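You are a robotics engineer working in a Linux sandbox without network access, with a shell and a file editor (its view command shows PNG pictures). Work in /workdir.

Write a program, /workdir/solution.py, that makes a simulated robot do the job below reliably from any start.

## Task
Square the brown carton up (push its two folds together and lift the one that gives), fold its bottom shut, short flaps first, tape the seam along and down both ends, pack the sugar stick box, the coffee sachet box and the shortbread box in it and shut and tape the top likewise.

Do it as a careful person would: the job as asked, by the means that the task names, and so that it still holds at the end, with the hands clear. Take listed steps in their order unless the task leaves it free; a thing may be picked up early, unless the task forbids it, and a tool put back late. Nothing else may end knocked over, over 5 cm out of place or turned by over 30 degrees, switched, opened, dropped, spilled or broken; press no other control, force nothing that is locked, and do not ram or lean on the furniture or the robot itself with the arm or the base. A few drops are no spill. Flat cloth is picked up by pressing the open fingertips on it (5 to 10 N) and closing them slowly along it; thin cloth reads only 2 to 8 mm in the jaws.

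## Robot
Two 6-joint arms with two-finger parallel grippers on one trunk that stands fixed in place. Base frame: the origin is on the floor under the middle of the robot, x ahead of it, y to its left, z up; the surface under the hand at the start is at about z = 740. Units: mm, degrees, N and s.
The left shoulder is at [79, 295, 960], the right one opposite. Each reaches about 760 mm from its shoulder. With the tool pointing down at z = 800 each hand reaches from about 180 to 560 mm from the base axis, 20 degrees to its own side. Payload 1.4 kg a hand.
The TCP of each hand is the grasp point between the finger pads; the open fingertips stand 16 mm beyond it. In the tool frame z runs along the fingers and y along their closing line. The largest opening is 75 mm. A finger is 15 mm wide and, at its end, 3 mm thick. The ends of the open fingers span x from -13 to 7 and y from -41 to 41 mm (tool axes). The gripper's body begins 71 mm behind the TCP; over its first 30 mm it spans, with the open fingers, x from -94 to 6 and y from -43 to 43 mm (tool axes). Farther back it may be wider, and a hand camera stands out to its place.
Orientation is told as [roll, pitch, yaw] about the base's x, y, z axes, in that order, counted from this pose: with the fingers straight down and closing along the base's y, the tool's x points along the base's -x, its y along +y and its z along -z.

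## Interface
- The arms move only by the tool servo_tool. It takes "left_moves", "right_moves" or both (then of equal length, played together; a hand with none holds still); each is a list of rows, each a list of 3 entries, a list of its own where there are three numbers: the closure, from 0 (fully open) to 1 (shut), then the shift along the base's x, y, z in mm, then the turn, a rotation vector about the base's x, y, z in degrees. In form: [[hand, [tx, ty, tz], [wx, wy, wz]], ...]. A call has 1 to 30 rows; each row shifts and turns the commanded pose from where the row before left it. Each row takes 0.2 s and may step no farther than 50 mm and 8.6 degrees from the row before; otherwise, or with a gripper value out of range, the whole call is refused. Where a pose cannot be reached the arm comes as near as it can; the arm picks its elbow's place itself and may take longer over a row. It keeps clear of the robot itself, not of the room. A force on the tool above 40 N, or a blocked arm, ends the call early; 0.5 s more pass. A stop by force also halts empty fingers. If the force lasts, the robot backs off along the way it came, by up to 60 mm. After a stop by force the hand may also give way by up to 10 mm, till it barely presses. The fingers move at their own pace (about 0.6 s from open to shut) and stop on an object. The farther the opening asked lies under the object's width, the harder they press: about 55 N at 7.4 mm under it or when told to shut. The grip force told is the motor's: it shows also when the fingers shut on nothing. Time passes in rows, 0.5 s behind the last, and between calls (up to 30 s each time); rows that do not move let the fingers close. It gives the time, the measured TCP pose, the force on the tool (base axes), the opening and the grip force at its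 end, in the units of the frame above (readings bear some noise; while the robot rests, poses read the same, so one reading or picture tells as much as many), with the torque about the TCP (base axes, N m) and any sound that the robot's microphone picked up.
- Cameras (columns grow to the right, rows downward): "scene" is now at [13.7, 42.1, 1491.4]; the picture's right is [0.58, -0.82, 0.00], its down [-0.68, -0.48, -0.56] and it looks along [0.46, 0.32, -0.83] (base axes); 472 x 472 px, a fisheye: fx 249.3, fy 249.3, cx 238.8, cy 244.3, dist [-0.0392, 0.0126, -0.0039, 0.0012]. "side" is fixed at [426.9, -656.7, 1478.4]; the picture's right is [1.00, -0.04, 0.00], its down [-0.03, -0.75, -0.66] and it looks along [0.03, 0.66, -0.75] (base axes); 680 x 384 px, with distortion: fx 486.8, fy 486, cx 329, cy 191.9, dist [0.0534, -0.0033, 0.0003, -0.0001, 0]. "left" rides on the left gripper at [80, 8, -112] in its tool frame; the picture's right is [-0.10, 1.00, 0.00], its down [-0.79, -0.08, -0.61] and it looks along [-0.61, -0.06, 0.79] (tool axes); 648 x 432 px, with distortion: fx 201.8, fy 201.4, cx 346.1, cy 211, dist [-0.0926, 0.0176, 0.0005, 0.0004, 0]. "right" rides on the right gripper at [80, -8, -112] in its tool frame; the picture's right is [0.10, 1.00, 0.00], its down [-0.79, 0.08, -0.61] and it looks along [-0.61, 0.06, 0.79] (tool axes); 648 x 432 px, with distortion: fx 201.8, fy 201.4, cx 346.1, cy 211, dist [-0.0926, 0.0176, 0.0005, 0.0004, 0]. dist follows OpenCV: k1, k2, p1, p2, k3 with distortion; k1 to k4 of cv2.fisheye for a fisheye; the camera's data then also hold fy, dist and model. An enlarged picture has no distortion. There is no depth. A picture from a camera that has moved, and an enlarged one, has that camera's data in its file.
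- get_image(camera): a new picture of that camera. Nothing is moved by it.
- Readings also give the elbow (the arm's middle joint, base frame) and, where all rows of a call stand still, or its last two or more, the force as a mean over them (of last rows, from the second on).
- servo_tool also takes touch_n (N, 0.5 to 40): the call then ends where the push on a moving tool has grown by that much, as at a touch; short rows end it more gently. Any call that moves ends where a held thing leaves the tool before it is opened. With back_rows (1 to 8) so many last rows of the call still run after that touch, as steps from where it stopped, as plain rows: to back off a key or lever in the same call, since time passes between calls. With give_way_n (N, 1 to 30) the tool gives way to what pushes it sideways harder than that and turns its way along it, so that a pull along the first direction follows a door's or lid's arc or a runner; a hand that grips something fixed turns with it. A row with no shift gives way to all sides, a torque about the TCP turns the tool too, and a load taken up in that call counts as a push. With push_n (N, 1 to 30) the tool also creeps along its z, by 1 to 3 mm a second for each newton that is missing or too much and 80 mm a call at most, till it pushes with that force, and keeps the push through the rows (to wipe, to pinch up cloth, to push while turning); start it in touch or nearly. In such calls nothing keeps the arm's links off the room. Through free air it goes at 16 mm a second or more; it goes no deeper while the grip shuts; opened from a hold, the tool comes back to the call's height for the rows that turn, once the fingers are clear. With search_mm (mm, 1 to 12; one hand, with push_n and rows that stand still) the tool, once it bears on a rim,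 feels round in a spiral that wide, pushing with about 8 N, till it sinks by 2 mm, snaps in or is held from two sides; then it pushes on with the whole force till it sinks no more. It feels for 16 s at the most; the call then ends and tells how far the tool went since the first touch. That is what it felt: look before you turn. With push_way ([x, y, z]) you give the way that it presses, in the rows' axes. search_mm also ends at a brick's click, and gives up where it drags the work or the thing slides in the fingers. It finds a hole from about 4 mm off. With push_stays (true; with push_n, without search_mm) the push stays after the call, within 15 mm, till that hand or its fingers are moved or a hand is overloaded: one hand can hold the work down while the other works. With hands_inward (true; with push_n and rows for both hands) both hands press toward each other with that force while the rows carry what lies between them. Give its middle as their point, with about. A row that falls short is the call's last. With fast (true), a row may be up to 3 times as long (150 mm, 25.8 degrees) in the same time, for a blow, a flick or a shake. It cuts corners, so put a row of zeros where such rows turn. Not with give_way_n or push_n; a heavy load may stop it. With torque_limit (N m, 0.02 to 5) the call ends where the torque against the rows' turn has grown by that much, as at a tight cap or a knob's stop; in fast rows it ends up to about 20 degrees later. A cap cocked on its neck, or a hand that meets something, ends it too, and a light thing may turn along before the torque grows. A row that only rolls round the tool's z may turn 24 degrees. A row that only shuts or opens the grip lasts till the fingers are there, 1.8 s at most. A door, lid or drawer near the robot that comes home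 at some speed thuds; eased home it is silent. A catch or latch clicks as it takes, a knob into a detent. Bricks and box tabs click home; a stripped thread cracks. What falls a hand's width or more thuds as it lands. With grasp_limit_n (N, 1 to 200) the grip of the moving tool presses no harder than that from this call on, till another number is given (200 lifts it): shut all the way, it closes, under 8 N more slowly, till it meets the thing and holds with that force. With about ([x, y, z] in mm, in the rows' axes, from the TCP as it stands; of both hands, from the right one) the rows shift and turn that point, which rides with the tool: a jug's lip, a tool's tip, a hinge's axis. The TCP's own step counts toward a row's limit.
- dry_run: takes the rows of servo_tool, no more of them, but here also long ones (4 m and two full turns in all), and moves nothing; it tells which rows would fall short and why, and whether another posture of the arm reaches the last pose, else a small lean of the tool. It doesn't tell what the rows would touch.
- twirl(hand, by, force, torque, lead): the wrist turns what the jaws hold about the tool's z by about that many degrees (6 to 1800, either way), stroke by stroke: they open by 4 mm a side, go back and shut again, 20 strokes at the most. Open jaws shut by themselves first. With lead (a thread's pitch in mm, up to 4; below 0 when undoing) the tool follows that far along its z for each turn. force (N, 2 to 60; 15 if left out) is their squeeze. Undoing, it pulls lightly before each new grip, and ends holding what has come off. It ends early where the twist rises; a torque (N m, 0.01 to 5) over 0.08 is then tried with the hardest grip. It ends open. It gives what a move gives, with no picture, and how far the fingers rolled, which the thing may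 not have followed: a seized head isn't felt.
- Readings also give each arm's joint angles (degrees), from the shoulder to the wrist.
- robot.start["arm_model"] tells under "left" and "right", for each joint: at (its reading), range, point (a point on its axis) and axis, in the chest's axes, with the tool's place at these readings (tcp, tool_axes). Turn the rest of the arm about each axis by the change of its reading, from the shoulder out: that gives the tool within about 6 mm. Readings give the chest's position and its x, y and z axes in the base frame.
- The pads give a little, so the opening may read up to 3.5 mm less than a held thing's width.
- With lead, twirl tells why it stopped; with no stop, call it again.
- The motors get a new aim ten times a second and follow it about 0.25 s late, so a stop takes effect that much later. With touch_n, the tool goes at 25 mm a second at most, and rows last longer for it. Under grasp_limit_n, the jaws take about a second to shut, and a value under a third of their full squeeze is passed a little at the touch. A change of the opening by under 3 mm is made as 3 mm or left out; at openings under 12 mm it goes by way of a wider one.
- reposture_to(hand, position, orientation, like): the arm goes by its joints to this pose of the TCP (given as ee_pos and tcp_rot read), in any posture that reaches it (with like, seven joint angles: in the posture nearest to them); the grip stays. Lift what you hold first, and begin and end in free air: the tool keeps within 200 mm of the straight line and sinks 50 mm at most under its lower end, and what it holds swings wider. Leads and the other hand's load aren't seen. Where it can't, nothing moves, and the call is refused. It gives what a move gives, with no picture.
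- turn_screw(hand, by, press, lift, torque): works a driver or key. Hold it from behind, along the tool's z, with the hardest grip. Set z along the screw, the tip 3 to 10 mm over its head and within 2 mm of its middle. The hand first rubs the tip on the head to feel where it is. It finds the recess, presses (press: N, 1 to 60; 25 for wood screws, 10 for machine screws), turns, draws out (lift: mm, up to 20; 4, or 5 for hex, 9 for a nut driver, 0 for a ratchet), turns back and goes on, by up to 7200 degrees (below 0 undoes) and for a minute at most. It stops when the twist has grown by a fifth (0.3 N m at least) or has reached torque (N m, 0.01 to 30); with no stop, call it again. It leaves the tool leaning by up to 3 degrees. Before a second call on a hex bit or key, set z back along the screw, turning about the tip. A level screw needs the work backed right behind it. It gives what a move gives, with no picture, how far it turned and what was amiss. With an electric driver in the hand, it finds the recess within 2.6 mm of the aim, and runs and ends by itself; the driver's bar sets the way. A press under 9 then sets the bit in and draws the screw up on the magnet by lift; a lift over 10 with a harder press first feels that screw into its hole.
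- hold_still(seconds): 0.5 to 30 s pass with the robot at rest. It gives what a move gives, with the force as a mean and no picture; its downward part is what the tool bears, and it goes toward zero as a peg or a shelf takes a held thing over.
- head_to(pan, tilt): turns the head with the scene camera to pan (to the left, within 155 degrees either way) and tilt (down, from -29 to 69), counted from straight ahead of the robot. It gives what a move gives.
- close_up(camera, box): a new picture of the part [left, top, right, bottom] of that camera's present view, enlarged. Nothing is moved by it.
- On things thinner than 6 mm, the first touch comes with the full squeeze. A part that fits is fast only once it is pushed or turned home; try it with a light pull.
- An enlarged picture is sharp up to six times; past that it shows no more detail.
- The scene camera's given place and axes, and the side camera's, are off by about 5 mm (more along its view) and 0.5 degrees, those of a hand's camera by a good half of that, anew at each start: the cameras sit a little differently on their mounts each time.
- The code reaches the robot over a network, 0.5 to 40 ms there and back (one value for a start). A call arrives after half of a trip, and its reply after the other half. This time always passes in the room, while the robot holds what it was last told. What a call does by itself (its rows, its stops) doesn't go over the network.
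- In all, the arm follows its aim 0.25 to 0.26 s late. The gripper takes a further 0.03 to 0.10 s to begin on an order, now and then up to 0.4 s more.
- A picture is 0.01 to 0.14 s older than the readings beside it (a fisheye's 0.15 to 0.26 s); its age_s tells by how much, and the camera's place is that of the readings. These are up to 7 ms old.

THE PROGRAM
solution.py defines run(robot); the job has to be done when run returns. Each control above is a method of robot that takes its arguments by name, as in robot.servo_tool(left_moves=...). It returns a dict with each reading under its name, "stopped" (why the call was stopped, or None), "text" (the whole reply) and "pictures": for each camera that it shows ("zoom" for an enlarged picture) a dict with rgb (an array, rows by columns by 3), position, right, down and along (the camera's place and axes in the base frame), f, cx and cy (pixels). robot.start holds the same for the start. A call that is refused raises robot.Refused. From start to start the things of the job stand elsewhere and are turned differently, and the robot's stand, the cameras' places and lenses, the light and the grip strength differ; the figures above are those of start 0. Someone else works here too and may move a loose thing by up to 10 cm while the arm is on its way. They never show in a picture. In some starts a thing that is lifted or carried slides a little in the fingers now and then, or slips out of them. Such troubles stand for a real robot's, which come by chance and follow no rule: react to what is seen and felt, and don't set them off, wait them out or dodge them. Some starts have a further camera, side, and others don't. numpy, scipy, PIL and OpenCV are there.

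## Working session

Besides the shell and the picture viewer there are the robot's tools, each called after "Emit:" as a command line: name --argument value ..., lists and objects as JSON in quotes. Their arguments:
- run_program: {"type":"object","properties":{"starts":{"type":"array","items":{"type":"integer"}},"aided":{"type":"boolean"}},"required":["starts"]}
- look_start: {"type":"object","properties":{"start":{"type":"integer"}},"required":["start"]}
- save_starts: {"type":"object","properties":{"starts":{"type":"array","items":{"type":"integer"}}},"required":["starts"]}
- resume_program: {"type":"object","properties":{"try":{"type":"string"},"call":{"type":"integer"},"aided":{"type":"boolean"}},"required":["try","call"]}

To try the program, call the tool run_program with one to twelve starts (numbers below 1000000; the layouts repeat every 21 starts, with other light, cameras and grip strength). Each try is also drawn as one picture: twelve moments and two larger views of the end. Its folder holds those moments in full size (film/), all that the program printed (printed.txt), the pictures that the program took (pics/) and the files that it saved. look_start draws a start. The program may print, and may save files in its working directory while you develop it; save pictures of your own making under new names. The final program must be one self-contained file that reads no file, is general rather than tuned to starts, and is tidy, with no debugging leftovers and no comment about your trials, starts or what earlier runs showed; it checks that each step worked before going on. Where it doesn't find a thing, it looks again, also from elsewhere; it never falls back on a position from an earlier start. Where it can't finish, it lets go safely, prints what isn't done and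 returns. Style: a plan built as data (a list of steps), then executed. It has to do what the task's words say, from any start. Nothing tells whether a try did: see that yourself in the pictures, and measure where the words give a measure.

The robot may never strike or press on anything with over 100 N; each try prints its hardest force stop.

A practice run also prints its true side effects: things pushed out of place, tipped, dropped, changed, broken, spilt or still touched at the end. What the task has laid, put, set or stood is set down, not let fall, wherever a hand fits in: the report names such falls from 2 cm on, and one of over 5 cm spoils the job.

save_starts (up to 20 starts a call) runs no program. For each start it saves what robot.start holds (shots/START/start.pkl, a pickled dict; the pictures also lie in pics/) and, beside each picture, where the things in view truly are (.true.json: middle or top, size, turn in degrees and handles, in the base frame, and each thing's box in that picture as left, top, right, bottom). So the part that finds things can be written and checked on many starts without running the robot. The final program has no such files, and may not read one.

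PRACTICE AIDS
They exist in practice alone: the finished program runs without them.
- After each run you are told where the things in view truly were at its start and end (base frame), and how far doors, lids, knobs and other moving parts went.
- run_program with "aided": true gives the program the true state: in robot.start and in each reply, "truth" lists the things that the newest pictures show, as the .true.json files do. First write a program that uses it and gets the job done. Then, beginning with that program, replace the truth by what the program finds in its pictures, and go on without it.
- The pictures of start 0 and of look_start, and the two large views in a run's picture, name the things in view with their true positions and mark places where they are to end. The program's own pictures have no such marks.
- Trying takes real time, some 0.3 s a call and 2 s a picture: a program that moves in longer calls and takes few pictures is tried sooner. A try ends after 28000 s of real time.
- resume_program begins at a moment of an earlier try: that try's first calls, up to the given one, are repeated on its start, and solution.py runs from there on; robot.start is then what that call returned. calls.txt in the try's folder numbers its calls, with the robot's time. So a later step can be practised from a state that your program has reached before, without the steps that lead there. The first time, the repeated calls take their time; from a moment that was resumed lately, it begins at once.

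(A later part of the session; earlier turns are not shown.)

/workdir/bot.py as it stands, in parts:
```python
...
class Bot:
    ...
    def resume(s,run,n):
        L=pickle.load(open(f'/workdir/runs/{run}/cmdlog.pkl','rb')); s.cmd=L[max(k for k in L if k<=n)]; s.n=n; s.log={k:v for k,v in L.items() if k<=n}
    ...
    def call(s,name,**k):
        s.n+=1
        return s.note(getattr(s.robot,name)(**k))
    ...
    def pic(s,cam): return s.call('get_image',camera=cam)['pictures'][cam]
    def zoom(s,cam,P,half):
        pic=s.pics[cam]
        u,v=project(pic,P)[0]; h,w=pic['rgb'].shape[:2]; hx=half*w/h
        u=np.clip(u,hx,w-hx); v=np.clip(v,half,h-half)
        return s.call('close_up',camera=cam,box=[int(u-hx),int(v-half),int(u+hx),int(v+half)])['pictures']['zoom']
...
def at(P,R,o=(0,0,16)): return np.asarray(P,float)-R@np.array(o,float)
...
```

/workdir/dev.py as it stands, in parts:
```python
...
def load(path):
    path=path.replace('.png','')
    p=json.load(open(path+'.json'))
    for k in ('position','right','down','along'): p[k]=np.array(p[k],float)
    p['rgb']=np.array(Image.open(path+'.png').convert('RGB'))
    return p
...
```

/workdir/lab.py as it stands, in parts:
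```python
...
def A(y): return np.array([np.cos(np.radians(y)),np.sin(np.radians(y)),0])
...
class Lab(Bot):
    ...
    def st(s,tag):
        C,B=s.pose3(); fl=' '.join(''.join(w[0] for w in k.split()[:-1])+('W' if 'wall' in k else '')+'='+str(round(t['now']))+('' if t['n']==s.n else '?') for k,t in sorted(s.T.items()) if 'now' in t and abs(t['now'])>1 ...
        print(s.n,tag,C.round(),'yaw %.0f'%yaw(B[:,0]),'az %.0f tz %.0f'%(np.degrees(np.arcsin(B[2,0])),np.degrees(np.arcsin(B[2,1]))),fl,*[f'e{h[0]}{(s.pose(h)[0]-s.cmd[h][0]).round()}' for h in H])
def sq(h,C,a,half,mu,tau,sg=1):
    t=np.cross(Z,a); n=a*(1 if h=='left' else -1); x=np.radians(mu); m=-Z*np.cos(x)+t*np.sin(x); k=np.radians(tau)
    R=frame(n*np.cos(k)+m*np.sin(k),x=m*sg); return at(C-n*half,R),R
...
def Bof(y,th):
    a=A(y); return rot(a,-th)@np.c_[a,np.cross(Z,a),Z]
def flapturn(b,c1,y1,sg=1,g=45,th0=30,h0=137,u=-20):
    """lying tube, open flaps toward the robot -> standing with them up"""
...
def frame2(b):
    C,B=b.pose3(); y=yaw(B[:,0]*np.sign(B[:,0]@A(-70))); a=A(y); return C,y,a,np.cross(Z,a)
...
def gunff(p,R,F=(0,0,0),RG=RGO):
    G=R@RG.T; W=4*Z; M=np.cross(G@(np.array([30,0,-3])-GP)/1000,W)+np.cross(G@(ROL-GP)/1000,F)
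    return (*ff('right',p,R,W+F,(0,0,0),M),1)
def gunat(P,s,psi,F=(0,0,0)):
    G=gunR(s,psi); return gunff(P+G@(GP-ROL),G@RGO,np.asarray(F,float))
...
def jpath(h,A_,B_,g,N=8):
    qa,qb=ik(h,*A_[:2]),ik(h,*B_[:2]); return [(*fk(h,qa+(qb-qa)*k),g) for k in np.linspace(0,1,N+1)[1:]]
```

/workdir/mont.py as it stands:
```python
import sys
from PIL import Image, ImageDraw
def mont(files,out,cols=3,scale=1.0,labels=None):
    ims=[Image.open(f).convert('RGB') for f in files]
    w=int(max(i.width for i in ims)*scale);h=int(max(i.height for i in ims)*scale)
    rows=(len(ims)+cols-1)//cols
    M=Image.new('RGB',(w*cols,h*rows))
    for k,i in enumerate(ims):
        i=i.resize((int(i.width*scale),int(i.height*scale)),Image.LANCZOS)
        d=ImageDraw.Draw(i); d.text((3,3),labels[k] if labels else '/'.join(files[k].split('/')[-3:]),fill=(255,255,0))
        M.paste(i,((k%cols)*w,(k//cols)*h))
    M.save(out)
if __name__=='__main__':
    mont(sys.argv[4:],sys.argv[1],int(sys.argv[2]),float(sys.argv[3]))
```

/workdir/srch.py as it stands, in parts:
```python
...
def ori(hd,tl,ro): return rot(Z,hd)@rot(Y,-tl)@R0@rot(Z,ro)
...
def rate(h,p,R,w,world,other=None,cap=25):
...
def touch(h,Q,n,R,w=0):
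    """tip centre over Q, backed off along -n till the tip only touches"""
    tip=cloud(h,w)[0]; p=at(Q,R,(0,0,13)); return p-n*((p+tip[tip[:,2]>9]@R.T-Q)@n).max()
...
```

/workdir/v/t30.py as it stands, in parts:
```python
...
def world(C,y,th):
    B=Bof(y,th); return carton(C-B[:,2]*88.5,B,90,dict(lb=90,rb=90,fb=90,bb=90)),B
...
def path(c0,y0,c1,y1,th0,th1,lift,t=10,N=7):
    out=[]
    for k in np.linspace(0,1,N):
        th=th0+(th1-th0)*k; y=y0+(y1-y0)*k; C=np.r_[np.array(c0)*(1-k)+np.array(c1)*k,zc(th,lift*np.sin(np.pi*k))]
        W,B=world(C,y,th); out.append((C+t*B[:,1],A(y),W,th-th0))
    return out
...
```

```bash
cd /workdir; cat >> lab.py <<'EOF'
def zcen(th,lift=0):
    B=Bof(0,th); P=np.array([[0,t,n] for t in (-54,137) for n in (-88.5,88.5)]); return 740-(P@B.T)[:,2].min()+lift
def quarter(b,c0,y0,c1,y1,th0,F=8,t=10):
    def P(k,f,off=0,dz=0):
        th=th0+90*k; y=y0+(y1-y0)*k; a=A(y); C=np.r_[np.array(c0)*(1-k)+np.array(c1)*k,zcen(th,25*np.sin(np.pi*k)**.5+dz)]+t*Bof(y,th)[:,1]
        p,R=sq('left',C,a,124.5+off,45-90*k,20); R2=ori(70,60,45)
        return (*ff('left',p,R,a*f),0),(*ff('right',at(C+a*(126+off),R2),R2,-a*f),1)
    def go(L,**k): b.go(left=[l for l,r in L],right=[r for l,r in L],**k)
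    l,r=P(0,0,45); go([((l[0]+Z*40,l[1],0),(r[0]+Z*40+A(y0)*30,r[1],1)),(l,r)],step=30,turn=8); b.st('beside')
    go([P(0,0,4),P(0,F)],step=8); b.st('squeezed')
    go([P(k,F) for k in np.linspace(0,.5,7)],step=12,turn=4); b.st('half')
    go([P(k,F) for k in np.linspace(.5,.999,7)]+[P(.999,F,0,-8)],step=12,turn=4); b.st('turned')
    go([P(.999,0,0,-4),P(.999,0,45)],step=8); b.st('let go')
EOF
cat > solution.py <<'EOF'
import sys; sys.path.insert(0,'/workdir')
from lab import *
def run(robot):
    b=Lab(robot); b.resume('077_start1',126); b.gun=1
    y=-43; a=A(y); n=np.cross(Z,a); T=np.array([431,-104,929.]); s=-a; b.nomT=T,a
    g=lambda u,z,psi,F=(0,0,0),no=-6:gunat(T+(u-5)*a+(z+1)*Z+no*n,s,psi,F)
    R=ori(y-45,52,-45); p=at(T-30*a+68*n+Z*3,R)
    b.go(left=[(p+Z*15,R,1),(p+n*70-a*60+Z*35,R,1),(np.array([330,250,960.]),ori(-60,55,0),1)],step=20); b.st('left off')
    b.go(right=[g(-170,0,40),g(-150,45,50),g(-40,45,35),g(100,45,18),g(190,30,8),g(190,-30,5)],step=20); b.st('back')
    W=[gunat(np.array([540,-430,930.]),A(105),10)]; b.go(right=W)
    G2=np.array([450,-470,768.])+rot(Z,55)@[45,19,0]*0; B2=rot(Z,55); R2=B2@RGO
    b.go(right=jpath('right',W[0],gunff(G2+Z*110-Y*50,R2),1)+[gunff(G2+Z*30,R2),(G2+Z*3,R2,1)],step=20); b.st('down'); b.gun=0
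    b.go(right=[(G2,R2,.3),(G2,R2,.3),(G2+Z*90,R2,.3),(G2+Z*120,rot(Z,-80)@R0,.3),(G2+Z*120,ori(-35,20,0),.3),(G2+Z*200,ori(20,30,0),1),(G2+Z*200+[60,100,0],ori(60,50,20),1)],turn=8.5)
    quarter(b,(432,-106),-42,(450,-60),-80,90)
    C,y,a,n=frame2(b) if not getattr(b,'dry',0) else ((450,-60,0),-80,0,0)
    quarter(b,C[:2],y,(400,-40),-85,180)
    b.call('head_to',pan=-5,tilt=55); b.pic('scene'); b.zoom('scene',np.array([400,-40,800.]),70); b.pic('side')
EOF
python3 dry.py 2>&1 | cut -c1-140
```

```text
127 left off t=5
129 back t=13
132 down t=24
134 beside t=33
135 squeezed t=36
136 half t=39
137 turned t=44
138 let go t=46
139 beside t=50
140 squeezed t=52
141 half t=55
142 turned t=59
143 let go t=61
```

Emit:
resume_program --try "077_start1" --call 126 --aided true

```text
start 1: the program ran to its end; ended at 472 s after 21 calls; force stops 0; side effects: order coffee is still touched; picture: runs/078_start1/film.png
truly, at the start (base frame, mm): brown carton middle [471.0, -60.0, 742.0], turned -88.0 degrees; sugar stick box middle [330.0, 179.0, 758.0], turned 31.0 degrees; brown carton inside top [427.0, -62.0, 828.0], turned -88.0 degrees; coffee sachet box middle [462.0, 197.0, 760.0], turned -97.0 degrees; shortbread box middle [582.0, 190.0, 757.0], turned 12.0 degrees; brown carton left bottom flap middle [380.0, -29.0, 749.0], turned to 0.0 degrees (shut 90.0, open 0.0); brown carton front bottom flap middle [377.0, -64.0, 742.0], turned to 0.0 degrees (shut 90.0, open 0.0); brown carton back bottom flap middle [384.0, -234.0, 752.0], turned to 0.0 degrees (shut 90.0, open 0.0); brown carton left wall middle [470.0, -25.0, 749.0], turned to 2.0 degrees (shut 90.0, open 0.0); brown carton right bottom flap middle [390.0, -269.0,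 745.0], turned to -0.0 degrees (shut 90.0, open 0.0); brown carton back wall middle [478.0, -230.0, 752.0], turned to 178.0 degrees (shut 90.0, open 0.0); brown carton left top flap middle [559.0, -21.0, 749.0], turned to 0.0 degrees (shut 90.0, open 0.0); brown carton right wall middle [480.0, -265.0, 745.0], turned to 2.0 degrees (shut 90.0, open 0.0); brown carton front top flap middle [565.0, -56.0, 742.0], turned to 0.0 degrees (shut 90.0, open 0.0); brown carton back top flap middle [572.0, -226.0, 752.0], turned to 0.0 degrees (shut 90.0, open 0.0); brown carton right top flap middle [570.0, -261.0, 745.0], turned to -0.0 degrees (shut 90.0, open 0.0)
truly, at the end (base frame, mm): brown carton middle [425.0, -42.0, 915.0], turned -88.0 degrees; sugar stick box middle [312.0, 169.0, 758.0], turned 39.0 degrees; coffee sachet box middle [460.0, 236.0, 760.0], turned -99.0 degrees; shortbread box middle [582.0, 190.0, 757.0], turned 12.0 degrees; brown carton right wall middle [430.0, -166.0, 829.0], turned to 88.4 degrees (shut 90.0, open 0.0); brown carton left wall middle [420.0, 77.0, 828.0], turned to 88.4 degrees (shut 90.0, open 0.0); brown carton right top flap middle [340.0, -170.0, 829.0], turned to 0.0 degrees (shut 90.0, open 0.0); brown carton left top flap middle [330.0, 73.0, 828.0], turned to -0.0 degrees (shut 90.0, open 0.0); brown carton left bottom flap middle [468.0, 36.0, 830.0], turned to 90.3 degrees (shut 90.0, open 0.0); red tape gun middle [459.0, -416.0, 769.0], turned 57.0 degrees; brown carton back wall middle [425.0, -47.0, 742.0], turned to 91.6 degrees (shut 90.0, open 0.0); brown carton back bottom flap middle [475.0, -45.0, 785.0], turned to 90.1 degrees (shut 90.0, open 0.0); brown carton back top flap middle [331.0, -51.0,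 742.0], turned to 0.1 degrees (shut 90.0, open 0.0); brown carton front bottom flap middle [475.0, -40.0, 872.0], turned to 90.2 degrees (shut 90.0, open 0.0); brown carton front top flap middle [331.0, -46.0, 914.0], turned to 1.3 degrees (shut 90.0, open 0.0); leaflet middle [819.0, -107.0, 873.0], turned -82.0 degrees
truly, parts that move: brown carton left bottom flap turns from 90 (shut) to 0 (open) degrees: 0 at the start, 0 to 92.7 on the way, 90.3 at the end; brown carton front bottom flap turns from 90 (shut) to 0 (open) degrees: 0 at the start, 0 to 90.3 on the way, 90.2 at the end; brown carton back bottom flap turns from 90 (shut) to 0 (open) degrees: 0 at the start, 0 to 90.3 on the way, 90.1 at the end; brown carton left wall turns from 90 (shut) to 0 (open) degrees: 2 at the start, 2 to 88.4 on the way, 88.4 at the end; brown carton right bottom flap turns from 90 (shut) to 0 (open) degrees: -0 at the start, -0 to 90 on the way, 89.9 at the end; brown carton back wall turns from 90 (shut) to 0 (open) degrees: 178 at the start, 91.6 to 178 on the way, 91.6 at the end; brown carton left top flap turns from 90 (shut) to 0 (open) degrees: 0 at the start, 0 to 0 on the way, -0 at the end; brown carton right wall turns from 90 (shut) to 0 (open) degrees: 2 at the start, 2 to 88.4 on the way, 88.4 at the end
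127 left off [ 432. -106.  876.] yaw -42 az 0 tz -90 bb=90 fb=90 lb=93 lW=88 rb=90 el[ 4. -0. -1.] er[ -6.  -3. -28.]
129 back [ 432. -106.  876.] yaw -42 az 0 tz -90 bb=90 fb=90 lb=93 lW=88 rb=90 el[ 2. -0. -0.] er[ -9.  -0. -36.]
132 down [ 432. -106.  876.] yaw -42 az 0 tz -90 bb=90 fb=90 lb=93 lW=88 rb=90 el[ 2. -0. -1.] er[-4. -5.  1.]
134 beside [ 432. -106.  876.] yaw -42 az 0 tz -90 bb=90 fb=90 lb=93 lW=88 rb=90 el[ 2. -3.  2.] er[-5. -2. -7.]
135 squeezed [ 435. -108.  877.] yaw -41 az 0 tz -90 bb=90 fb=90 lb=93 lW=88 rb=90 el[ -4.  13. -14.] er[ 28. -26.  -5.]
136 half [441. -86. 896.] yaw -61 az -0 tz 4 bb=90 fb=90 lb=91 lW=88 rb=90 el[ -6.  12. -25.] er[ 19. -25. -16.]
137 turned [450. -68. 831.] yaw -84 az 0 tz 3 bb=90 fb=90 lb=90 lW=88 rb=90 el[ 9.  9. 12.] er[ 14. -25.  -8.]
138 let go [452. -66. 828.] yaw -83 az 0 tz -0 bb=90 fb=90 lb=90 lW=88 rb=90 el[ 2. -1.  1.] er[-4. -1. -3.]
139 beside [452. -66. 828.] yaw -83 az 0 tz -0 bb=90 fb=90 lb=90 lW=88 rb=90 el[ 1.  0. -0.] er[-2. -0.  0.]
140 squeezed [452. -68. 829.] yaw -85 az -0 tz -0 bb=90 fb=90 lb=90 lW=88 rb=90 el[ 11.  18. -10.] er[ 11. -20.  -9.]
141 half [429. -58. 828.] yaw -84 az 0 tz -0 bb=90 fb=90 lb=90 lW=88 rb=90 el[  7.  13. -10.] er[ 11. -20. -11.]
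142 turned [425. -46. 828.] yaw -88 az 0 tz 0 bb=90 fb=90 lb=90 lW=88 rb=90 el[14.  8. 25.] er[ 17. -21.  -5.]
143 let go [425. -44. 828.] yaw -88 az 0 tz 0 bb=90 fb=90 lb=90 lW=88 rb=90 el[ 4. -3.  6.] er[-3.  1. -2.]
```

```bash
cd /workdir
cat >> lab.py <<'EOF'
def flip(b,c0,y0,c1,y1,F=8,t=50,no=-20):
    RL=lambda y:ori(y+10,52,0); RR=ori(70,55,45)
    def P(c,y,z,f,off=0):
        a=A(y); C=np.r_[c,z]; R=RL(y)
        return (*ff('left',at(C-a*(125+off),R),R,a*f+Z*f/12),1),(*ff('right',at(C+a*(126+off),RR),RR,-a*f+Z*f/12),1)
    def go(L,**k): b.go(left=[l for l,r in L],right=[r for l,r in L],**k)
    n0=np.cross(Z,A(y0))[:2]; n1=np.cross(Z,A(y1))[:2]; p0=np.array(c0)+no*n0; p1=np.array(c1)-no*n1; z0=877-t; z1=794+t
    l,r=P(p0,y0,z0,0,40); go([((l[0]+Z*60,l[1],1),(r[0]+Z*60+A(y0)*30,r[1],1)),(l,r)],step=30,turn=8); b.st('beside')
    go([P(p0,y0,z0,0,4),P(p0,y0,z0,F)],step=8); b.st('squeezed')
    pm=p1-n1*70
    go([P(p0,y0,z0+40,F)],step=6); b.st('40')
    go([P(p0,y0,910,F)],step=6); b.st('up')
    go([P(p0+(pm-p0)*k,y0+(y1-y0)*k,910,F) for k in (.25,.5,.75,1)],step=12); b.st('over')
    go([P(pm,y1,885,F),P(pm+n1*35,y1,872,F)],step=6); b.st('touch')
    go([P(p1,y1,z1-8,F)],step=6); b.st('down')
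    go([P(p1,y1,z1,0),P(p1,y1,z1+10,0,40)],step=8); b.st('let go')
EOF
python3 - <<'EOF'
s=open('/workdir/solution.py').read()
i=s.index("    quarter(b,(432"); j=s.index("    b.call('head_to'")
s=s[:i]+"    flip(b,(432,-106),-42,(420,-50),-80)\n"+s[j:]
open('/workdir/solution.py','w').write(s)
EOF
python3 dry.py 2>&1 | cut -c1-140
```

```text
127 left off t=5
129 back t=13
132 down t=24
!! body  left -18
134 beside t=33
!! body  left -13
135 squeezed t=36
136 40 t=38
137 up t=40
138 over t=43
139 touch t=46
140 down t=48
141 let go t=51
```

```bash
cd /workdir; sed -i 's/RL=lambda y:ori(y+10,52,0)/RL=lambda y:ori(-62,50,-20)/' lab.py; python3 dry.py 2>&1 | cut -c1-140
```

```text
127 left off t=5
129 back t=13
132 down t=24
134 beside t=33
135 squeezed t=36
136 40 t=38
137 up t=40
138 over t=43
139 touch t=46
140 down t=49
141 let go t=51
```

Emit:
resume_program --try "077_start1" --call 126 --aided true

```text
start 1: the program ran to its end; ended at 462 s after 20 calls; force stops 0; side effects: none; picture: runs/079_start1/film.png
truly, at the start (base frame, mm): brown carton middle [471.0, -60.0, 742.0], turned -88.0 degrees; sugar stick box middle [330.0, 179.0, 758.0], turned 31.0 degrees; brown carton inside top [427.0, -62.0, 828.0], turned -88.0 degrees; coffee sachet box middle [462.0, 197.0, 760.0], turned -97.0 degrees; shortbread box middle [582.0, 190.0, 757.0], turned 12.0 degrees; brown carton left bottom flap middle [380.0, -29.0, 749.0], turned to 0.0 degrees (shut 90.0, open 0.0); brown carton front bottom flap middle [377.0, -64.0, 742.0], turned to 0.0 degrees (shut 90.0, open 0.0); brown carton back bottom flap middle [384.0, -234.0, 752.0], turned to 0.0 degrees (shut 90.0, open 0.0); brown carton left wall middle [470.0, -25.0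, 749.0], turned to 2.0 degrees (shut 90.0, open 0.0); brown carton right bottom flap middle [390.0, -269.0, 745.0], turned to -0.0 degrees (shut 90.0, open 0.0); brown carton back wall middle [478.0, -230.0, 752.0], turned to 178.0 degrees (shut 90.0, open 0.0); brown carton left top flap middle [559.0, -21.0, 749.0], turned to 0.0 degrees (shut 90.0, open 0.0); brown carton right wall middle [480.0, -265.0, 745.0], turned to 2.0 degrees (shut 90.0, open 0.0); brown carton front top flap middle [565.0, -56.0, 742.0], turned to 0.0 degrees (shut 90.0, open 0.0); brown carton back top flap middle [572.0, -226.0, 752.0], turned to 0.0 degrees (shut 90.0, open 0.0); brown carton right top flap middle [570.0, -261.0, 745.0], turned to -0.0 degrees (shut 90.0, open 0.0)
truly, at the end (base frame, mm): brown carton middle [432.0, -50.0, 792.0], turned -84.0 degrees; sugar stick box middle [330.0, 179.0, 758.0], turned 31.0 degrees; brown carton inside top [346.0, -59.0, 748.0], turned -84.0 degrees; coffee sachet box middle [462.0, 198.0, 760.0], turned -96.0 degrees; shortbread box middle [582.0, 190.0, 757.0], turned 12.0 degrees; brown carton left top flap middle [334.0, 48.0, 881.0], turned to 14.7 degrees (shut 90.0, open 0.0); brown carton right top flap middle [360.0, -182.0, 882.0], turned to 1.4 degrees (shut 90.0, open 0.0); brown carton left wall middle [333.0, 59.0, 792.0], turned to 88.4 degrees (shut 90.0, open 0.0); brown carton right wall middle [360.0, -183.0, 792.0], turned to 88.4 degrees (shut 90.0, open 0.0); brown carton left bottom flap middle [339.0, 17.0, 746.0], turned to 89.9 degrees (shut 90.0, open 0.0); brown carton front top flap middle [433.0, -50.0, 886.0], turned to -1.1 degrees (shut 90.0, open 0.0); brown carton right bottom flap middle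 [354.0, -140.0, 746.0], turned to 89.9 degrees (shut 90.0, open 0.0); brown carton front bottom flap middle [389.0, -55.0, 742.0], turned to 90.2 degrees (shut 90.0, open 0.0); red tape gun middle [489.0, -459.0, 769.0], turned 45.0 degrees; brown carton back top flap middle [260.0, -74.0, 886.0], turned to -0.2 degrees (shut 90.0, open 0.0); brown carton back bottom flap middle [303.0, -69.0, 742.0], turned to 90.2 degrees (shut 90.0, open 0.0)
truly, parts that move: brown carton left bottom flap turns from 90 (shut) to 0 (open) degrees: 0 at the start, 0 to 92.7 on the way, 89.9 at the end; brown carton front bottom flap turns from 90 (shut) to 0 (open) degrees: 0 at the start, 0 to 90.2 on the way, 90.2 at the end; brown carton back bottom flap turns from 90 (shut) to 0 (open) degrees: 0 at the start, 0 to 90.3 on the way, 90.2 at the end; brown carton left wall turns from 90 (shut) to 0 (open) degrees: 2 at the start, 2 to 88.4 on the way, 88.4 at the end; brown carton right bottom flap turns from 90 (shut) to 0 (open) degrees: -0 at the start, -0 to 90 on the way, 89.9 at the end; brown carton back wall turns from 90 (shut) to 0 (open) degrees: 178 at the start, 91.6 to 178 on the way, 91.6 at the end; brown carton left top flap turns from 90 (shut) to 0 (open) degrees: 0 at the start, 0 to 35.3 on the way, 14.7 at the end; brown carton right wall turns from 90 (shut) to 0 (open) degrees: 2 at the start, 2 to 88.4 on the way, 88.4 at the end
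127 left off [ 432. -106.  876.] yaw -42 az 0 tz -90 bb=90 fb=90 lb=93 lW=88 rb=90 el[ 4. -0. -1.] er[ -6.  -3. -28.]
129 back [ 432. -106.  876.] yaw -42 az 0 tz -90 bb=90 fb=90 lb=93 lW=88 rb=90 el[ 2. -0. -1.] er[ -9.  -1. -36.]
!!  stopped in row 9 (right hand): the held thing left the tool; the commanded pose is now the measured one []
132 down [ 432. -106.  876.] yaw -42 az 0 tz -90 bb=90 fb=90 lb=93 lW=88 rb=90 el[0. 0. 0.] er[0. 0. 0.]
135 beside [ 432. -106.  876.] yaw -42 az 0 tz -90 bb=90 fb=90 lb=93 lW=88 rb=90 el[-2. -0.  3.] er[-1. -2. -7.]
136 squeezed [ 438. -109.  877.] yaw -42 az -0 tz -90 bb=90 fb=90 lb=93 lW=88 rb=90 el[-28.  19. -32.] er[ 32. -27.  -5.]
137 40 [449. -94. 900.] yaw -42 az 0 tz -68 bb=90 fb=90 lb=93 lW=88 rb=90 el[-27.  19. -35.] er[ 29. -25.  -9.]
138 up [448. -90. 925.] yaw -38 az -0 tz -50 bb=90 fb=90 lb=92 lW=88 rb=90 el[-25.  17. -33.] er[ 28. -25. -13.]
139 over [334. -70. 792.] yaw -76 az 0 tz nan bb=90 fb=90 lb=90 lt=10 lW=88 rb=90 rt=11 el[-4.  4. -7.] er[ 9. -7. -4.]
140 touch [338. -64. 792.] yaw -80 az 0 tz nan bb=90 fb=90 lb=90 lt=22 lW=88 rb=90 rt=10 el[-1.  6. -1.] er[  8. -10.  -1.]
141 down [357. -60. 815.] yaw -80 az 0 tz 73 bb=90 fb=90 lb=90 lt=35 lW=88 rb=90 rt=3 el[15.  3. 18.] er[ 16. -16.  -1.]
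142 let go [346. -62. 792.] yaw -84 az 0 tz 90 bb=90 fb=90 lb=90 lt=15 lW=88 rb=90 el[ 2. -1. -1.] er[ 1.  1. -0.]
```

```bash
cd /workdir; sed -n '127,147p' runs/079_start1/calls.txt | tr '\n' ';'; echo; sed -n '127,135p' runs/078_start1/calls.txt | tr '\n' ';'; python3 - <<'EOF'
import pickle,numpy as np
np.set_printoptions(precision=0,suppress=True)
L=pickle.load(open('/workdir/runs/079_start1/cmdlog.pkl','rb'))
for k in sorted(L):
    if 128<k<135: print(k,L[k]['right'][0],L[k]['right'][1][:,2]*10)
EOF
python3 mont.py v/a.png 4 0.7 $(ls runs/079_start1/film/* | head -8)
```

```text
127 413.1 s servo_tool;128 419.6 s servo_tool;129 420.9 s servo_tool;130 423.1 s servo_tool;131 429.6 s servo_tool;132 432.3 s servo_tool;133 439.1 s servo_tool;134 439.8 s servo_tool;135 442.7 s servo_tool;136 445.9 s servo_tool;137 447.9 s servo_tool;138 450.1 s servo_tool;139 453.0 s servo_tool;140 456.0 s servo_tool;141 458.3 s servo_tool;142 460.9 s servo_tool;143 462.1 s head_to;144 462.1 s get_image;145 462.2 s close_up;146 462.2 s get_image;
127 413.1 s servo_tool;128 419.6 s servo_tool;129 420.9 s servo_tool;130 423.2 s servo_tool;131 429.8 s servo_tool;132 432.3 s servo_tool;133 438.9 s servo_tool;134 441.7 s servo_tool;135 444.6 s servo_tool;129 [ 576. -244. 1119.] [ 7.  7. -2.]
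130 [ 543. -430. 1153.] [10.  2. -2.]
132 [ 453. -473.  800.] [  2.   2. -10.]
134 [ 510. -370.  968.] [ 4.  7. -6.]
```

View /workdir/v/a.png

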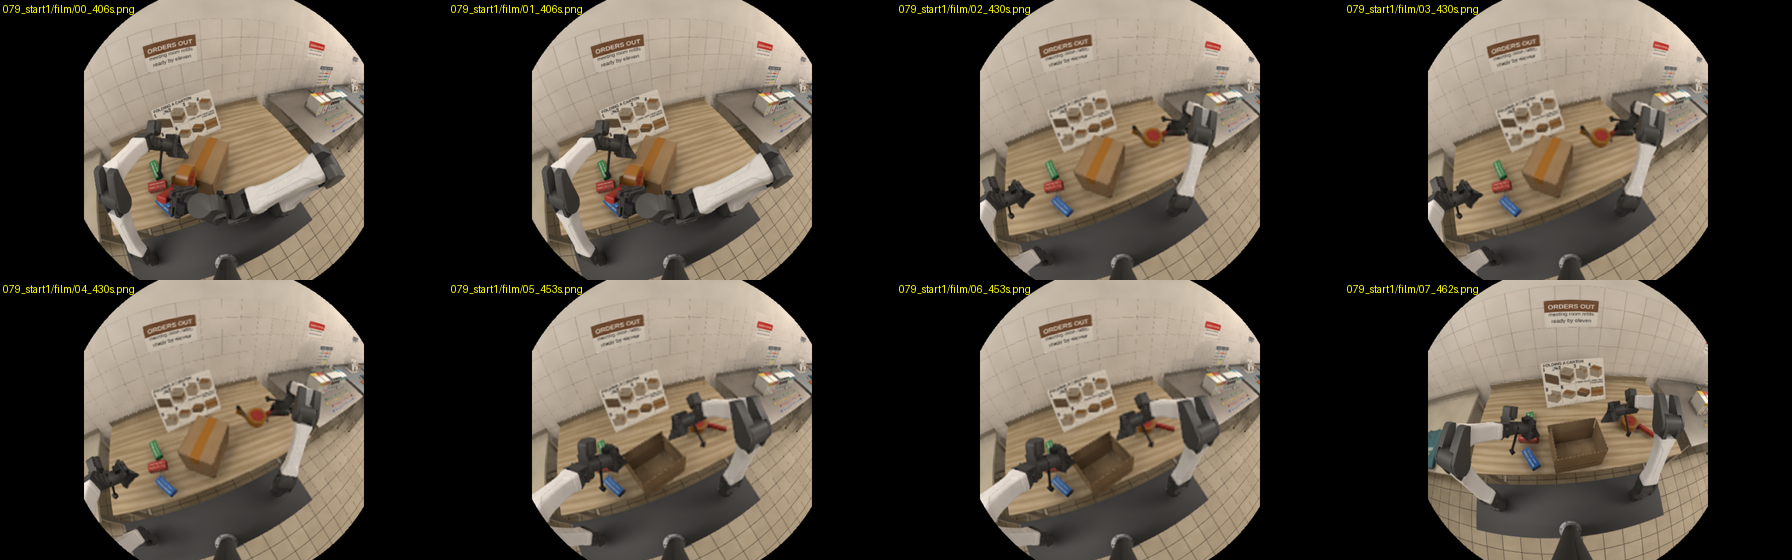

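```bash
cd /workdir
cat >> lab.py <<'EOF'
def tipover(b,c0,y0,c1,y1,F=7,t=15,no=-58):
    RL=ori(-62,50,-20); RR=ori(70,55,45)
    def P(c,y,z,f,off=0):
        a=A(y); C=np.r_[c,z]
        return (*ff('left',at(C-a*(125+off),RL),RL,a*f+Z*f/10),1),(*ff('right',at(C+a*(126+off),RR),RR,-a*f+Z*f/10),1)
    def go(L,**k): b.go(left=[l for l,r in L],right=[r for l,r in L],**k)
    n0=np.cross(Z,A(y0))[:2]; n1=np.cross(Z,A(y1))[:2]; p0=np.array(c0)+no*n0; p1=np.array(c1)-t*n1; z0=877-t; z1=828.5-no
    l,r=P(p0,y0,z0,0,40); go([((l[0]+Z*60,l[1],1),(r[0]+Z*60+A(y0)*30,r[1],1)),(l,r)],step=30,turn=8); b.st('beside')
    go([P(p0,y0,z0,0,4),P(p0,y0,z0,F)],step=8); b.st('squeezed')
    pm=p1-n1*60
    go([P(p0,y0,z0+45,F)],step=8); b.st('45')
    go([P(p0,y0,948,F)],step=6); b.st('up')
    go([P(p0+(pm-p0)*k,y0+(y1-y0)*k,948,F) for k in (.25,.5,.75,1)],step=10); b.st('over')
    go([P(pm+n1*10,y1,925,F)],step=6); b.st('touch')
    go([P(p1,y1,z1-5,F)],step=6); b.st('down')
    go([P(p1,y1,z1,0),P(p1,y1,z1+10,0,40)],step=8); b.st('let go')
EOF
python3 - <<'EOF'
s=open('/workdir/solution.py').read()
i=s.index("    flip(b,(432"); j=s.index("    b.call('head_to'")
s=s[:i]+"""    tipover(b,(432,-106),-42,(470,-50),-80)
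    if getattr(b,'dry',0): b.pose3=lambda:(np.array([470,-50,828.]),Bof(-80,0))
    b.go(right=(np.array([330,-400,1000.]),ori(45,42,0),1),left=(b.cmd['left'][0]+Z*50+Y*20,))
    flapturn(b,(400,-60),-85,h0=54)
"""+s[j:]
s=s.replace("b.st('down'); b.gun=0","b.st('down'); b.gun=0; print(b.r['right_grip_width'])")
open('/workdir/solution.py','w').write(s)
EOF
python3 dry.py 2>&1 | cut -c1-140
```

```text
127 left off t=5
129 back t=13
132 down t=24
0
134 beside t=34
135 squeezed t=36
136 45 t=38
137 up t=40
138 over t=44
139 touch t=45
140 down t=48
141 let go t=51
143 before t=56
144 in t=58
145 hooked t=61
146 shut t=62
0
147 half t=64
148 turned t=66
149 down t=67
150 free t=69
```

Emit:
resume_program --try "077_start1" --call 126 --aided true

```text
start 1: the program ran to its end; ended at 480 s after 28 calls; force stops 0; side effects: order carton front top is still touched; picture: runs/080_start1/film.png
truly, at the start (base frame, mm): brown carton middle [471.0, -60.0, 742.0], turned -88.0 degrees; sugar stick box middle [330.0, 179.0, 758.0], turned 31.0 degrees; brown carton inside top [427.0, -62.0, 828.0], turned -88.0 degrees; coffee sachet box middle [462.0, 197.0, 760.0], turned -97.0 degrees; shortbread box middle [582.0, 190.0, 757.0], turned 12.0 degrees; brown carton left bottom flap middle [380.0, -29.0, 749.0], turned to 0.0 degrees (shut 90.0, open 0.0); brown carton front bottom flap middle [377.0, -64.0, 742.0], turned to 0.0 degrees (shut 90.0, open 0.0); brown carton back bottom flap middle [384.0, -234.0, 752.0], turned to 0.0 degrees (shut 90.0, open 0.0); brown carton left wall middle [470.0, -25.0, 749.0], turned to 2.0 degrees (shut 90.0, open 0.0); brown carton right bottom flap middle [390.0, -269.0, 745.0], turned to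 -0.0 degrees (shut 90.0, open 0.0); brown carton back wall middle [478.0, -230.0, 752.0], turned to 178.0 degrees (shut 90.0, open 0.0); brown carton left top flap middle [559.0, -21.0, 749.0], turned to 0.0 degrees (shut 90.0, open 0.0); brown carton right wall middle [480.0, -265.0, 745.0], turned to 2.0 degrees (shut 90.0, open 0.0); brown carton front top flap middle [565.0, -56.0, 742.0], turned to 0.0 degrees (shut 90.0, open 0.0); brown carton back top flap middle [572.0, -226.0, 752.0], turned to 0.0 degrees (shut 90.0, open 0.0); brown carton right top flap middle [570.0, -261.0, 745.0], turned to -0.0 degrees (shut 90.0, open 0.0)
truly, at the end (base frame, mm): brown carton middle [524.0, 29.0, 879.0], turned -56.0 degrees; sugar stick box middle [330.0, 179.0, 758.0], turned 31.0 degrees; brown carton inside top [478.0, -8.0, 802.0], turned -56.0 degrees; coffee sachet box middle [462.0, 198.0, 760.0], turned -96.0 degrees; shortbread box middle [582.0, 190.0, 757.0], turned 12.0 degrees; brown carton front top flap middle [489.0, 12.0, 964.0], turned to -1.8 degrees (shut 90.0, open 0.0); brown carton front bottom flap middle [512.0, 16.0, 815.0], turned to 90.2 degrees (shut 90.0, open 0.0); brown carton left top flap middle [359.0, 64.0, 915.0], turned to 0.0 degrees (shut 90.0, open 0.0); brown carton right top flap middle [495.0, -137.0, 931.0], turned to 0.7 degrees (shut 90.0, open 0.0); brown carton left wall middle [394.0, 81.0, 834.0], turned to 88.0 degrees (shut 90.0, open 0.0); brown carton left bottom flap middle [437.0, 55.0, 795.0], turned to 89.9 degrees (shut 90.0, open 0.0); brown carton back top flap middle [364.0, -85.0, 890.0], turned to 0.9 degrees (shut 90.0, open 0.0); brown carton right bottom flap middle [523.0, -76.0, 805.0],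 turned to 89.9 degrees (shut 90.0, open 0.0); brown carton right wall middle [530.0, -120.0, 850.0], turned to 88.0 degrees (shut 90.0, open 0.0); brown carton back bottom flap middle [451.0, -35.0, 778.0], turned to 90.1 degrees (shut 90.0, open 0.0); brown carton back wall middle [400.0, -67.0, 805.0], turned to 92.0 degrees (shut 90.0, open 0.0)
truly, parts that move: brown carton left bottom flap turns from 90 (shut) to 0 (open) degrees: 0 at the start, 0 to 92.7 on the way, 89.9 at the end; brown carton front bottom flap turns from 90 (shut) to 0 (open) degrees: 0 at the start, 0 to 90.2 on the way, 90.2 at the end; brown carton back bottom flap turns from 90 (shut) to 0 (open) degrees: 0 at the start, 0 to 90.3 on the way, 90.1 at the end; brown carton left wall turns from 90 (shut) to 0 (open) degrees: 2 at the start, 2 to 88.4 on the way, 88 at the end; brown carton right bottom flap turns from 90 (shut) to 0 (open) degrees: -0 at the start, -0 to 90 on the way, 89.9 at the end; brown carton back wall turns from 90 (shut) to 0 (open) degrees: 178 at the start, 91.6 to 178 on the way, 92 at the end; brown carton left top flap turns from 90 (shut) to 0 (open) degrees: 0 at the start, 0 to 0 on the way, 0 at the end; brown carton right wall turns from 90 (shut) to 0 (open) degrees: 2 at the start, 2 to 88.4 on the way, 88 at the end
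127 left off [ 432. -106.  876.] yaw -42 az 0 tz -90 bb=90 fb=90 lb=93 lW=88 rb=90 el[ 3. -0. -1.] er[ -6.  -3. -28.]
129 back [ 432. -106.  876.] yaw -42 az 0 tz -90 bb=90 fb=90 lb=93 lW=88 rb=90 el[ 3. -0. -1.] er[ -9.  -0. -35.]
132 down [ 432. -106.  876.] yaw -42 az 0 tz -90 bb=90 fb=90 lb=93 lW=88 rb=90 el[ 2. -0. -1.] er[-4. -4.  0.]
21.8
134 beside [ 432. -106.  876.] yaw -42 az 0 tz -90 bb=90 fb=90 lb=93 lW=88 rb=90 el[ 1. -1.  2.] er[-4. -0. -4.]
135 squeezed [ 438. -108.  878.] yaw -41 az 0 tz -89 bb=90 fb=90 lb=93 lW=88 rb=90 el[-23.  17. -31.] er[ 24. -23.  -5.]
136 45 [ 443. -103.  898.] yaw -43 az 0 tz -71 bb=90 fb=90 lb=93 lW=88 rb=90 el[-22.  17. -33.] er[ 22. -21.  -9.]
137 up [ 410. -154.  828.] yaw -56 az 0 tz 0 bb=90 fb=90 lb=91 lW=88 rb=90 el[ -7.   2. -12.] er[ 2. -5. -8.]
138 over [ 410. -154.  828.] yaw -56 az 0 tz 0 bb=90 fb=90 lb=91 lW=88 rb=90 el[ 2. -0.  0.] er[-2. -1. -3.]
139 touch [ 410. -154.  828.] yaw -56 az 0 tz 0 bb=90 fb=90 lb=91 lW=88 rb=90 el[ 1. -0.  2.] er[-3. -1.  1.]
140 down [ 427. -145.  828.] yaw -56 az 0 tz -0 bb=90 fb=90 ft=6 lb=91 lW=88 rb=90 el[ 1. -1.  0.] er[-9.  4. 22.]
141 let go [ 452. -188.  829.] yaw -59 az 0 tz -0 bb=90 fb=90 ft=4 lb=91 lW=88 rb=90 el[ 4. -2. -1.] er[-5. 14. 18.]
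143 before [ 447. -199.  828.] yaw -64 az 0 tz -0 bb=90 fb=90 ft=2 lb=91 lW=88 rb=90 el[1. 0. 3.] er[-4.  1. -3.]
144 in [ 447. -199.  828.] yaw -64 az 0 tz -0 bb=90 fb=90 ft=2 lb=91 lW=88 rb=90 el[0. 1. 1.] er[-4.  1. -3.]
145 hooked [ 472. -187.  839.] yaw -64 az 0 tz 16 bb=90 fb=90 lb=90 lW=88 rb=90 el[ 1. -3. -6.] er[-4.  1. -3.]
146 shut [ 508. -186.  892.] yaw -54 az 25 tz 9 bb=90 fb=90 ft=2 lb=90 lW=88 rb=90 el[ 0.  1. -9.] er[-4.  1. -3.]
59.2
147 half [ 488. -120.  882.] yaw -52 az 16 tz 38 bb=90 fb=90 lb=90 lW=88 rb=90 el[ -1.   2. -16.] er[-4.  1. -3.]
148 turned [464. -71. 832.] yaw -56 az 5 tz 65 bb=90 fb=90 lb=90 lW=88 rb=90 el[ 1.  1. -0.] er[-4.  1. -3.]
149 down [459. -78. 825.] yaw -56 az 6 tz 73 bb=90 fb=90 ft=8 lb=90 lW=88 rb=90 el[ 3. -0. 10.] er[-4.  1. -3.]
150 free [462. -19. 842.] yaw -56 az 4 tz 64 bb=90 fb=90 ft=-2 lb=90 lW=88 rb=90 el[  3.   1. -12.] er[-4.  1. -3.]
```

```bash
cd /workdir
cat > v/t31.py <<'EOF'
import sys; sys.path.insert(0,'/workdir'); sys.path.insert(0,'/workdir/v')
from t30 import *
def items(sg):
    out=[]
    for c,y,z,th in (((393,-149),-42,862,90),((393,-149),-42,910,112),((393,-149),-42,948,160),((396,-60),-80,948,170),((455,-53),-80,886,180)):
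        B=Bof(y,th); P=np.r_[c,z]; C=P-B@[0,15,-58]; W,_=world(C,y,th); a=A(y); out.append((P+sg*a*123.5,-sg*a,W))
    return out
for h,sg,hd in (('left',-1,range(-120,-10,10)),('right',1,range(40,151,10))):
    I=items(sg); res=[]
    for g in [(a,b,c) for a in hd for b in range(40,86,5) for c in range(-90,91,30)]:
        R=ori(*g); v=[round(rate(h,touch(h,Q,n,R),R,0,W,cap=40)) for Q,n,W in I]; res.append((min(v),g,v))
    for r in sorted(res,reverse=True)[:6]: print(h,r)
    for g in ((-62,50,-20),(70,55,45)):
        R=ori(*g); print('   old',g,[round(rate(h,touch(h,Q,n,R),R,0,W,cap=40)) for Q,n,W in I])
EOF
python3 v/t31.py
```

```text
left (31, (-30, 45, -60), [34, 34, 34, 31, 31])
left (30, (-60, 55, -90), [30, 32, 32, 40, 40])
left (30, (-80, 65, 30), [30, 34, 39, 36, 33])
left (30, (-80, 60, 30), [32, 36, 36, 30, 30])
left (29, (-60, 65, 0), [29, 32, 32, 31, 31])
left (28, (-30, 50, -60), [28, 37, 37, 34, 34])
   old (-62, 50, -20) [-1, -1, -1, 15, 15]
   old (70, 55, 45) [-104, -113, -122, -53, -65]
right (25, (70, 60, 90), [25, 25, 25, 30, 31])
right (24, (70, 65, 90), [24, 24, 24, 25, 26])
right (23, (70, 65, 60), [23, 23, 23, 26, 27])
right (23, (70, 55, 90), [23, 23, 23, 35, 36])
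right (22, (70, 60, 60), [22, 22, 22, 31, 32])
right (22, (70, 50, 90), [22, 22, 22, 40, 40])
   old (-62, 50, -20) [-8, -8, -8, -11, -11]
   old (70, 55, 45) [20, 20, 20, 36, 37]
```

```bash
cd /workdir; python3 - <<'EOF'
s=open('/workdir/lab.py').read()
s=s.replace("RL=ori(-62,50,-20); RR=ori(70,55,45)","RL=ori(-80,62,30); RR=ori(70,60,75)").replace("F=7,t=15,no=-58","F=8,t=15,no=-55")
open('/workdir/lab.py','w').write(s)
EOF
python3 dry.py 2>&1 | cut -c1-140 | grep -v ' t='
```

```text
0
0
```

Emit:
resume_program --try "077_start1" --call 126 --aided true

```text
start 1: the program ran to its end; ended at 481 s after 28 calls; force stops 0; side effects: order carton front top is still touched; picture: runs/081_start1/film.png
truly, at the start (base frame, mm): brown carton middle [471.0, -60.0, 742.0], turned -88.0 degrees; sugar stick box middle [330.0, 179.0, 758.0], turned 31.0 degrees; brown carton inside top [427.0, -62.0, 828.0], turned -88.0 degrees; coffee sachet box middle [462.0, 197.0, 760.0], turned -97.0 degrees; shortbread box middle [582.0, 190.0, 757.0], turned 12.0 degrees; brown carton left bottom flap middle [380.0, -29.0, 749.0], turned to 0.0 degrees (shut 90.0, open 0.0); brown carton front bottom flap middle [377.0, -64.0, 742.0], turned to 0.0 degrees (shut 90.0, open 0.0); brown carton back bottom flap middle [384.0, -234.0, 752.0], turned to 0.0 degrees (shut 90.0, open 0.0); brown carton left wall middle [470.0, -25.0, 749.0], turned to 2.0 degrees (shut 90.0, open 0.0); brown carton right bottom flap middle [390.0, -269.0, 745.0], turned to -0.0 degrees (shut 90.0, open 0.0); brown carton back wall middle [478.0, -230.0, 752.0], turned to 178.0 degrees (shut 90.0, open 0.0); brown carton left top flap middle [559.0, -21.0, 749.0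], turned to 0.0 degrees (shut 90.0, open 0.0); brown carton right wall middle [480.0, -265.0, 745.0], turned to 2.0 degrees (shut 90.0, open 0.0); brown carton front top flap middle [565.0, -56.0, 742.0], turned to 0.0 degrees (shut 90.0, open 0.0); brown carton back top flap middle [572.0, -226.0, 752.0], turned to 0.0 degrees (shut 90.0, open 0.0); brown carton right top flap middle [570.0, -261.0, 745.0], turned to -0.0 degrees (shut 90.0, open 0.0)
truly, at the end (base frame, mm): brown carton middle [524.0, 27.0, 879.0], turned -56.0 degrees; sugar stick box middle [330.0, 179.0, 758.0], turned 31.0 degrees; brown carton inside top [478.0, -11.0, 802.0], turned -56.0 degrees; coffee sachet box middle [462.0, 198.0, 760.0], turned -96.0 degrees; shortbread box middle [582.0, 190.0, 757.0], turned 12.0 degrees; brown carton front top flap middle [488.0, 10.0, 965.0], turned to -1.9 degrees (shut 90.0, open 0.0); brown carton front bottom flap middle [512.0, 14.0, 816.0], turned to 90.2 degrees (shut 90.0, open 0.0); brown carton left top flap middle [358.0, 62.0, 915.0], turned to -0.0 degrees (shut 90.0, open 0.0); brown carton right top flap middle [496.0, -138.0, 933.0], turned to -0.0 degrees (shut 90.0, open 0.0); brown carton left wall middle [393.0, 79.0, 834.0], turned to 88.3 degrees (shut 90.0, open 0.0); brown carton left bottom flap middle [436.0, 53.0, 795.0], turned to 89.9 degrees (shut 90.0, open 0.0); brown carton back top flap middle [364.0, -87.0, 891.0], turned to 0.8 degrees (shut 90.0, open 0.0); brown carton right bottom flap middle [524.0, -78.0, 806.0], turned to 89.9 degrees (shut 90.0, open 0.0); brown carton right wall middle [531.0, -122.0, 851.0], turned to 88.3 degrees (shut 90.0, open 0.0); brown carton back bottom flap middle [451.0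, -37.0, 779.0], turned to 90.1 degrees (shut 90.0, open 0.0); brown carton back wall middle [400.0, -70.0, 806.0], turned to 91.7 degrees (shut 90.0, open 0.0)
truly, parts that move: brown carton left bottom flap turns from 90 (shut) to 0 (open) degrees: 0 at the start, 0 to 92.7 on the way, 89.9 at the end; brown carton front bottom flap turns from 90 (shut) to 0 (open) degrees: 0 at the start, 0 to 90.2 on the way, 90.2 at the end; brown carton back bottom flap turns from 90 (shut) to 0 (open) degrees: 0 at the start, 0 to 90.3 on the way, 90.1 at the end; brown carton left wall turns from 90 (shut) to 0 (open) degrees: 2 at the start, 2 to 88.4 on the way, 88.3 at the end; brown carton right bottom flap turns from 90 (shut) to 0 (open) degrees: -0 at the start, -0 to 90 on the way, 89.9 at the end; brown carton back wall turns from 90 (shut) to 0 (open) degrees: 178 at the start, 91.6 to 178 on the way, 91.7 at the end; brown carton left top flap turns from 90 (shut) to 0 (open) degrees: 0 at the start, 0 to 0 on the way, -0 at the end; brown carton right wall turns from 90 (shut) to 0 (open) degrees: 2 at the start, 2 to 88.4 on the way, 88.3 at the end
127 left off [ 432. -106.  876.] yaw -42 az 0 tz -90 bb=90 fb=90 lb=93 lW=88 rb=90 el[ 4. -0. -1.] er[ -6.  -3. -28.]
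129 back [ 432. -106.  876.] yaw -42 az 0 tz -90 bb=90 fb=90 lb=93 lW=88 rb=90 el[ 2. -0. -1.] er[ -9.  -1. -36.]
132 down [ 432. -106.  876.] yaw -42 az 0 tz -90 bb=90 fb=90 lb=93 lW=88 rb=90 el[ 2. -1. -1.] er[-4. -4. -0.]
21.8
134 beside [ 432. -106.  876.] yaw -42 az 0 tz -90 bb=90 fb=90 lb=93 lW=88 rb=90 el[ 2. -1.  3.] er[-4.  0. -3.]
135 squeezed [ 435. -108.  877.] yaw -41 az 0 tz -90 bb=90 fb=90 lb=93 lW=88 rb=90 el[-25.  12. -33.] er[ 22. -24.  -8.]
136 45 [ 434. -105.  898.] yaw -40 az 0 tz -72 bb=90 fb=90 lb=93 lW=88 rb=90 el[-24.  11. -36.] er[ 19. -22. -12.]
137 up [ 394. -146.  881.] yaw -42 az -2 tz 7 bb=90 fb=90 lb=91 lW=88 rb=90 el[-22.  11. -38.] er[ 18. -21. -14.]
138 over [ 408. -103.  828.] yaw -60 az 0 tz 0 bb=90 fb=90 lb=91 lW=88 rb=90 el[ 2. -2.  0.] er[-1. -2. -6.]
139 touch [ 408. -103.  828.] yaw -60 az 0 tz 0 bb=90 fb=90 lb=91 lW=88 rb=90 el[ 1. -2.  2.] er[-1. -2. -1.]
140 down [422. -98. 830.] yaw -56 az 0 tz 3 bb=90 fb=90 lb=91 lW=88 rb=90 el[ 1. -1. -1.] er[-6.  2. 24.]
141 let go [ 448. -149.  828.] yaw -59 az 0 tz 0 bb=90 fb=90 lb=91 lW=88 rb=90 el[ 3. -1. -1.] er[-4. 11. 19.]
143 before [ 437. -188.  828.] yaw -67 az 0 tz -0 bb=90 fb=90 lb=91 lW=88 rb=90 el[2. 1. 4.] er[-1.  1. -3.]
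144 in [ 437. -188.  828.] yaw -67 az 0 tz -0 bb=90 fb=90 lb=91 lW=88 rb=90 el[-1.  1.  1.] er[-1.  0. -3.]
145 hooked [ 462. -178.  839.] yaw -67 az 0 tz 16 bb=90 fb=90 lb=90 lW=88 rb=90 el[-2. -2. -8.] er[-1.  1. -3.]
146 shut [ 498. -184.  892.] yaw -58 az 26 tz 9 bb=90 fb=90 ft=2 lb=90 lW=88 rb=90 el[ -1.  -1. -10.] er[-1.  1. -3.]
59.2
147 half [ 481. -117.  882.] yaw -53 az 16 tz 38 bb=90 fb=90 lb=90 lW=88 rb=90 el[ -3.   2. -17.] er[-1.  1. -3.]
148 turned [464. -73. 834.] yaw -56 az 5 tz 65 bb=90 fb=90 lb=90 lW=88 rb=90 el[-0. -0. -0.] er[-1.  1. -3.]
149 down [458. -80. 826.] yaw -56 az 6 tz 73 bb=90 fb=90 ft=7 lb=90 lW=88 rb=90 el[ 2. -1.  9.] er[-1.  1. -3.]
150 free [462. -22. 842.] yaw -56 az 4 tz 65 bb=90 fb=90 ft=-2 lb=90 lW=88 rb=90 el[  2.   0. -11.] er[-1.  1. -3.]
```

```bash
cd /workdir
python3 - <<'EOF'
s=open('/workdir/lab.py').read()
i=s.index("    pm=p1-n1*60\n    go([P(p0,y0,z0+45,F)]"); 
s=s[:i]+'''    pm=p1-n1*30
    go([P(p0+(pm-p0)*k,y0+(y1-y0)*k,z0+5,F) for k in (.25,.5,.75,1)],step=12); b.st('slid')
    go([P(pm,y1,915,F),P(pm+n1*8,y1,935,F),P(pm+n1*20,y1,925,F),P(p1,y1,z1-3,F)],step=8); b.st('down')
    go([P(p1,y1,z1,0),P(p1,y1,z1+10,0,40)],step=8); b.st('let go')
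'''
s=s.replace("F=8,t=15,no=-55","F=10,t=15,no=-48")
open('/workdir/lab.py','w').write(s)
EOF
sed -i 's/(470,-50),-80)/(475,-50),-85)/' solution.py; python3 dry.py 2>&1 | cut -c1-140 | grep -v ' t='
```

```text
0
0
```

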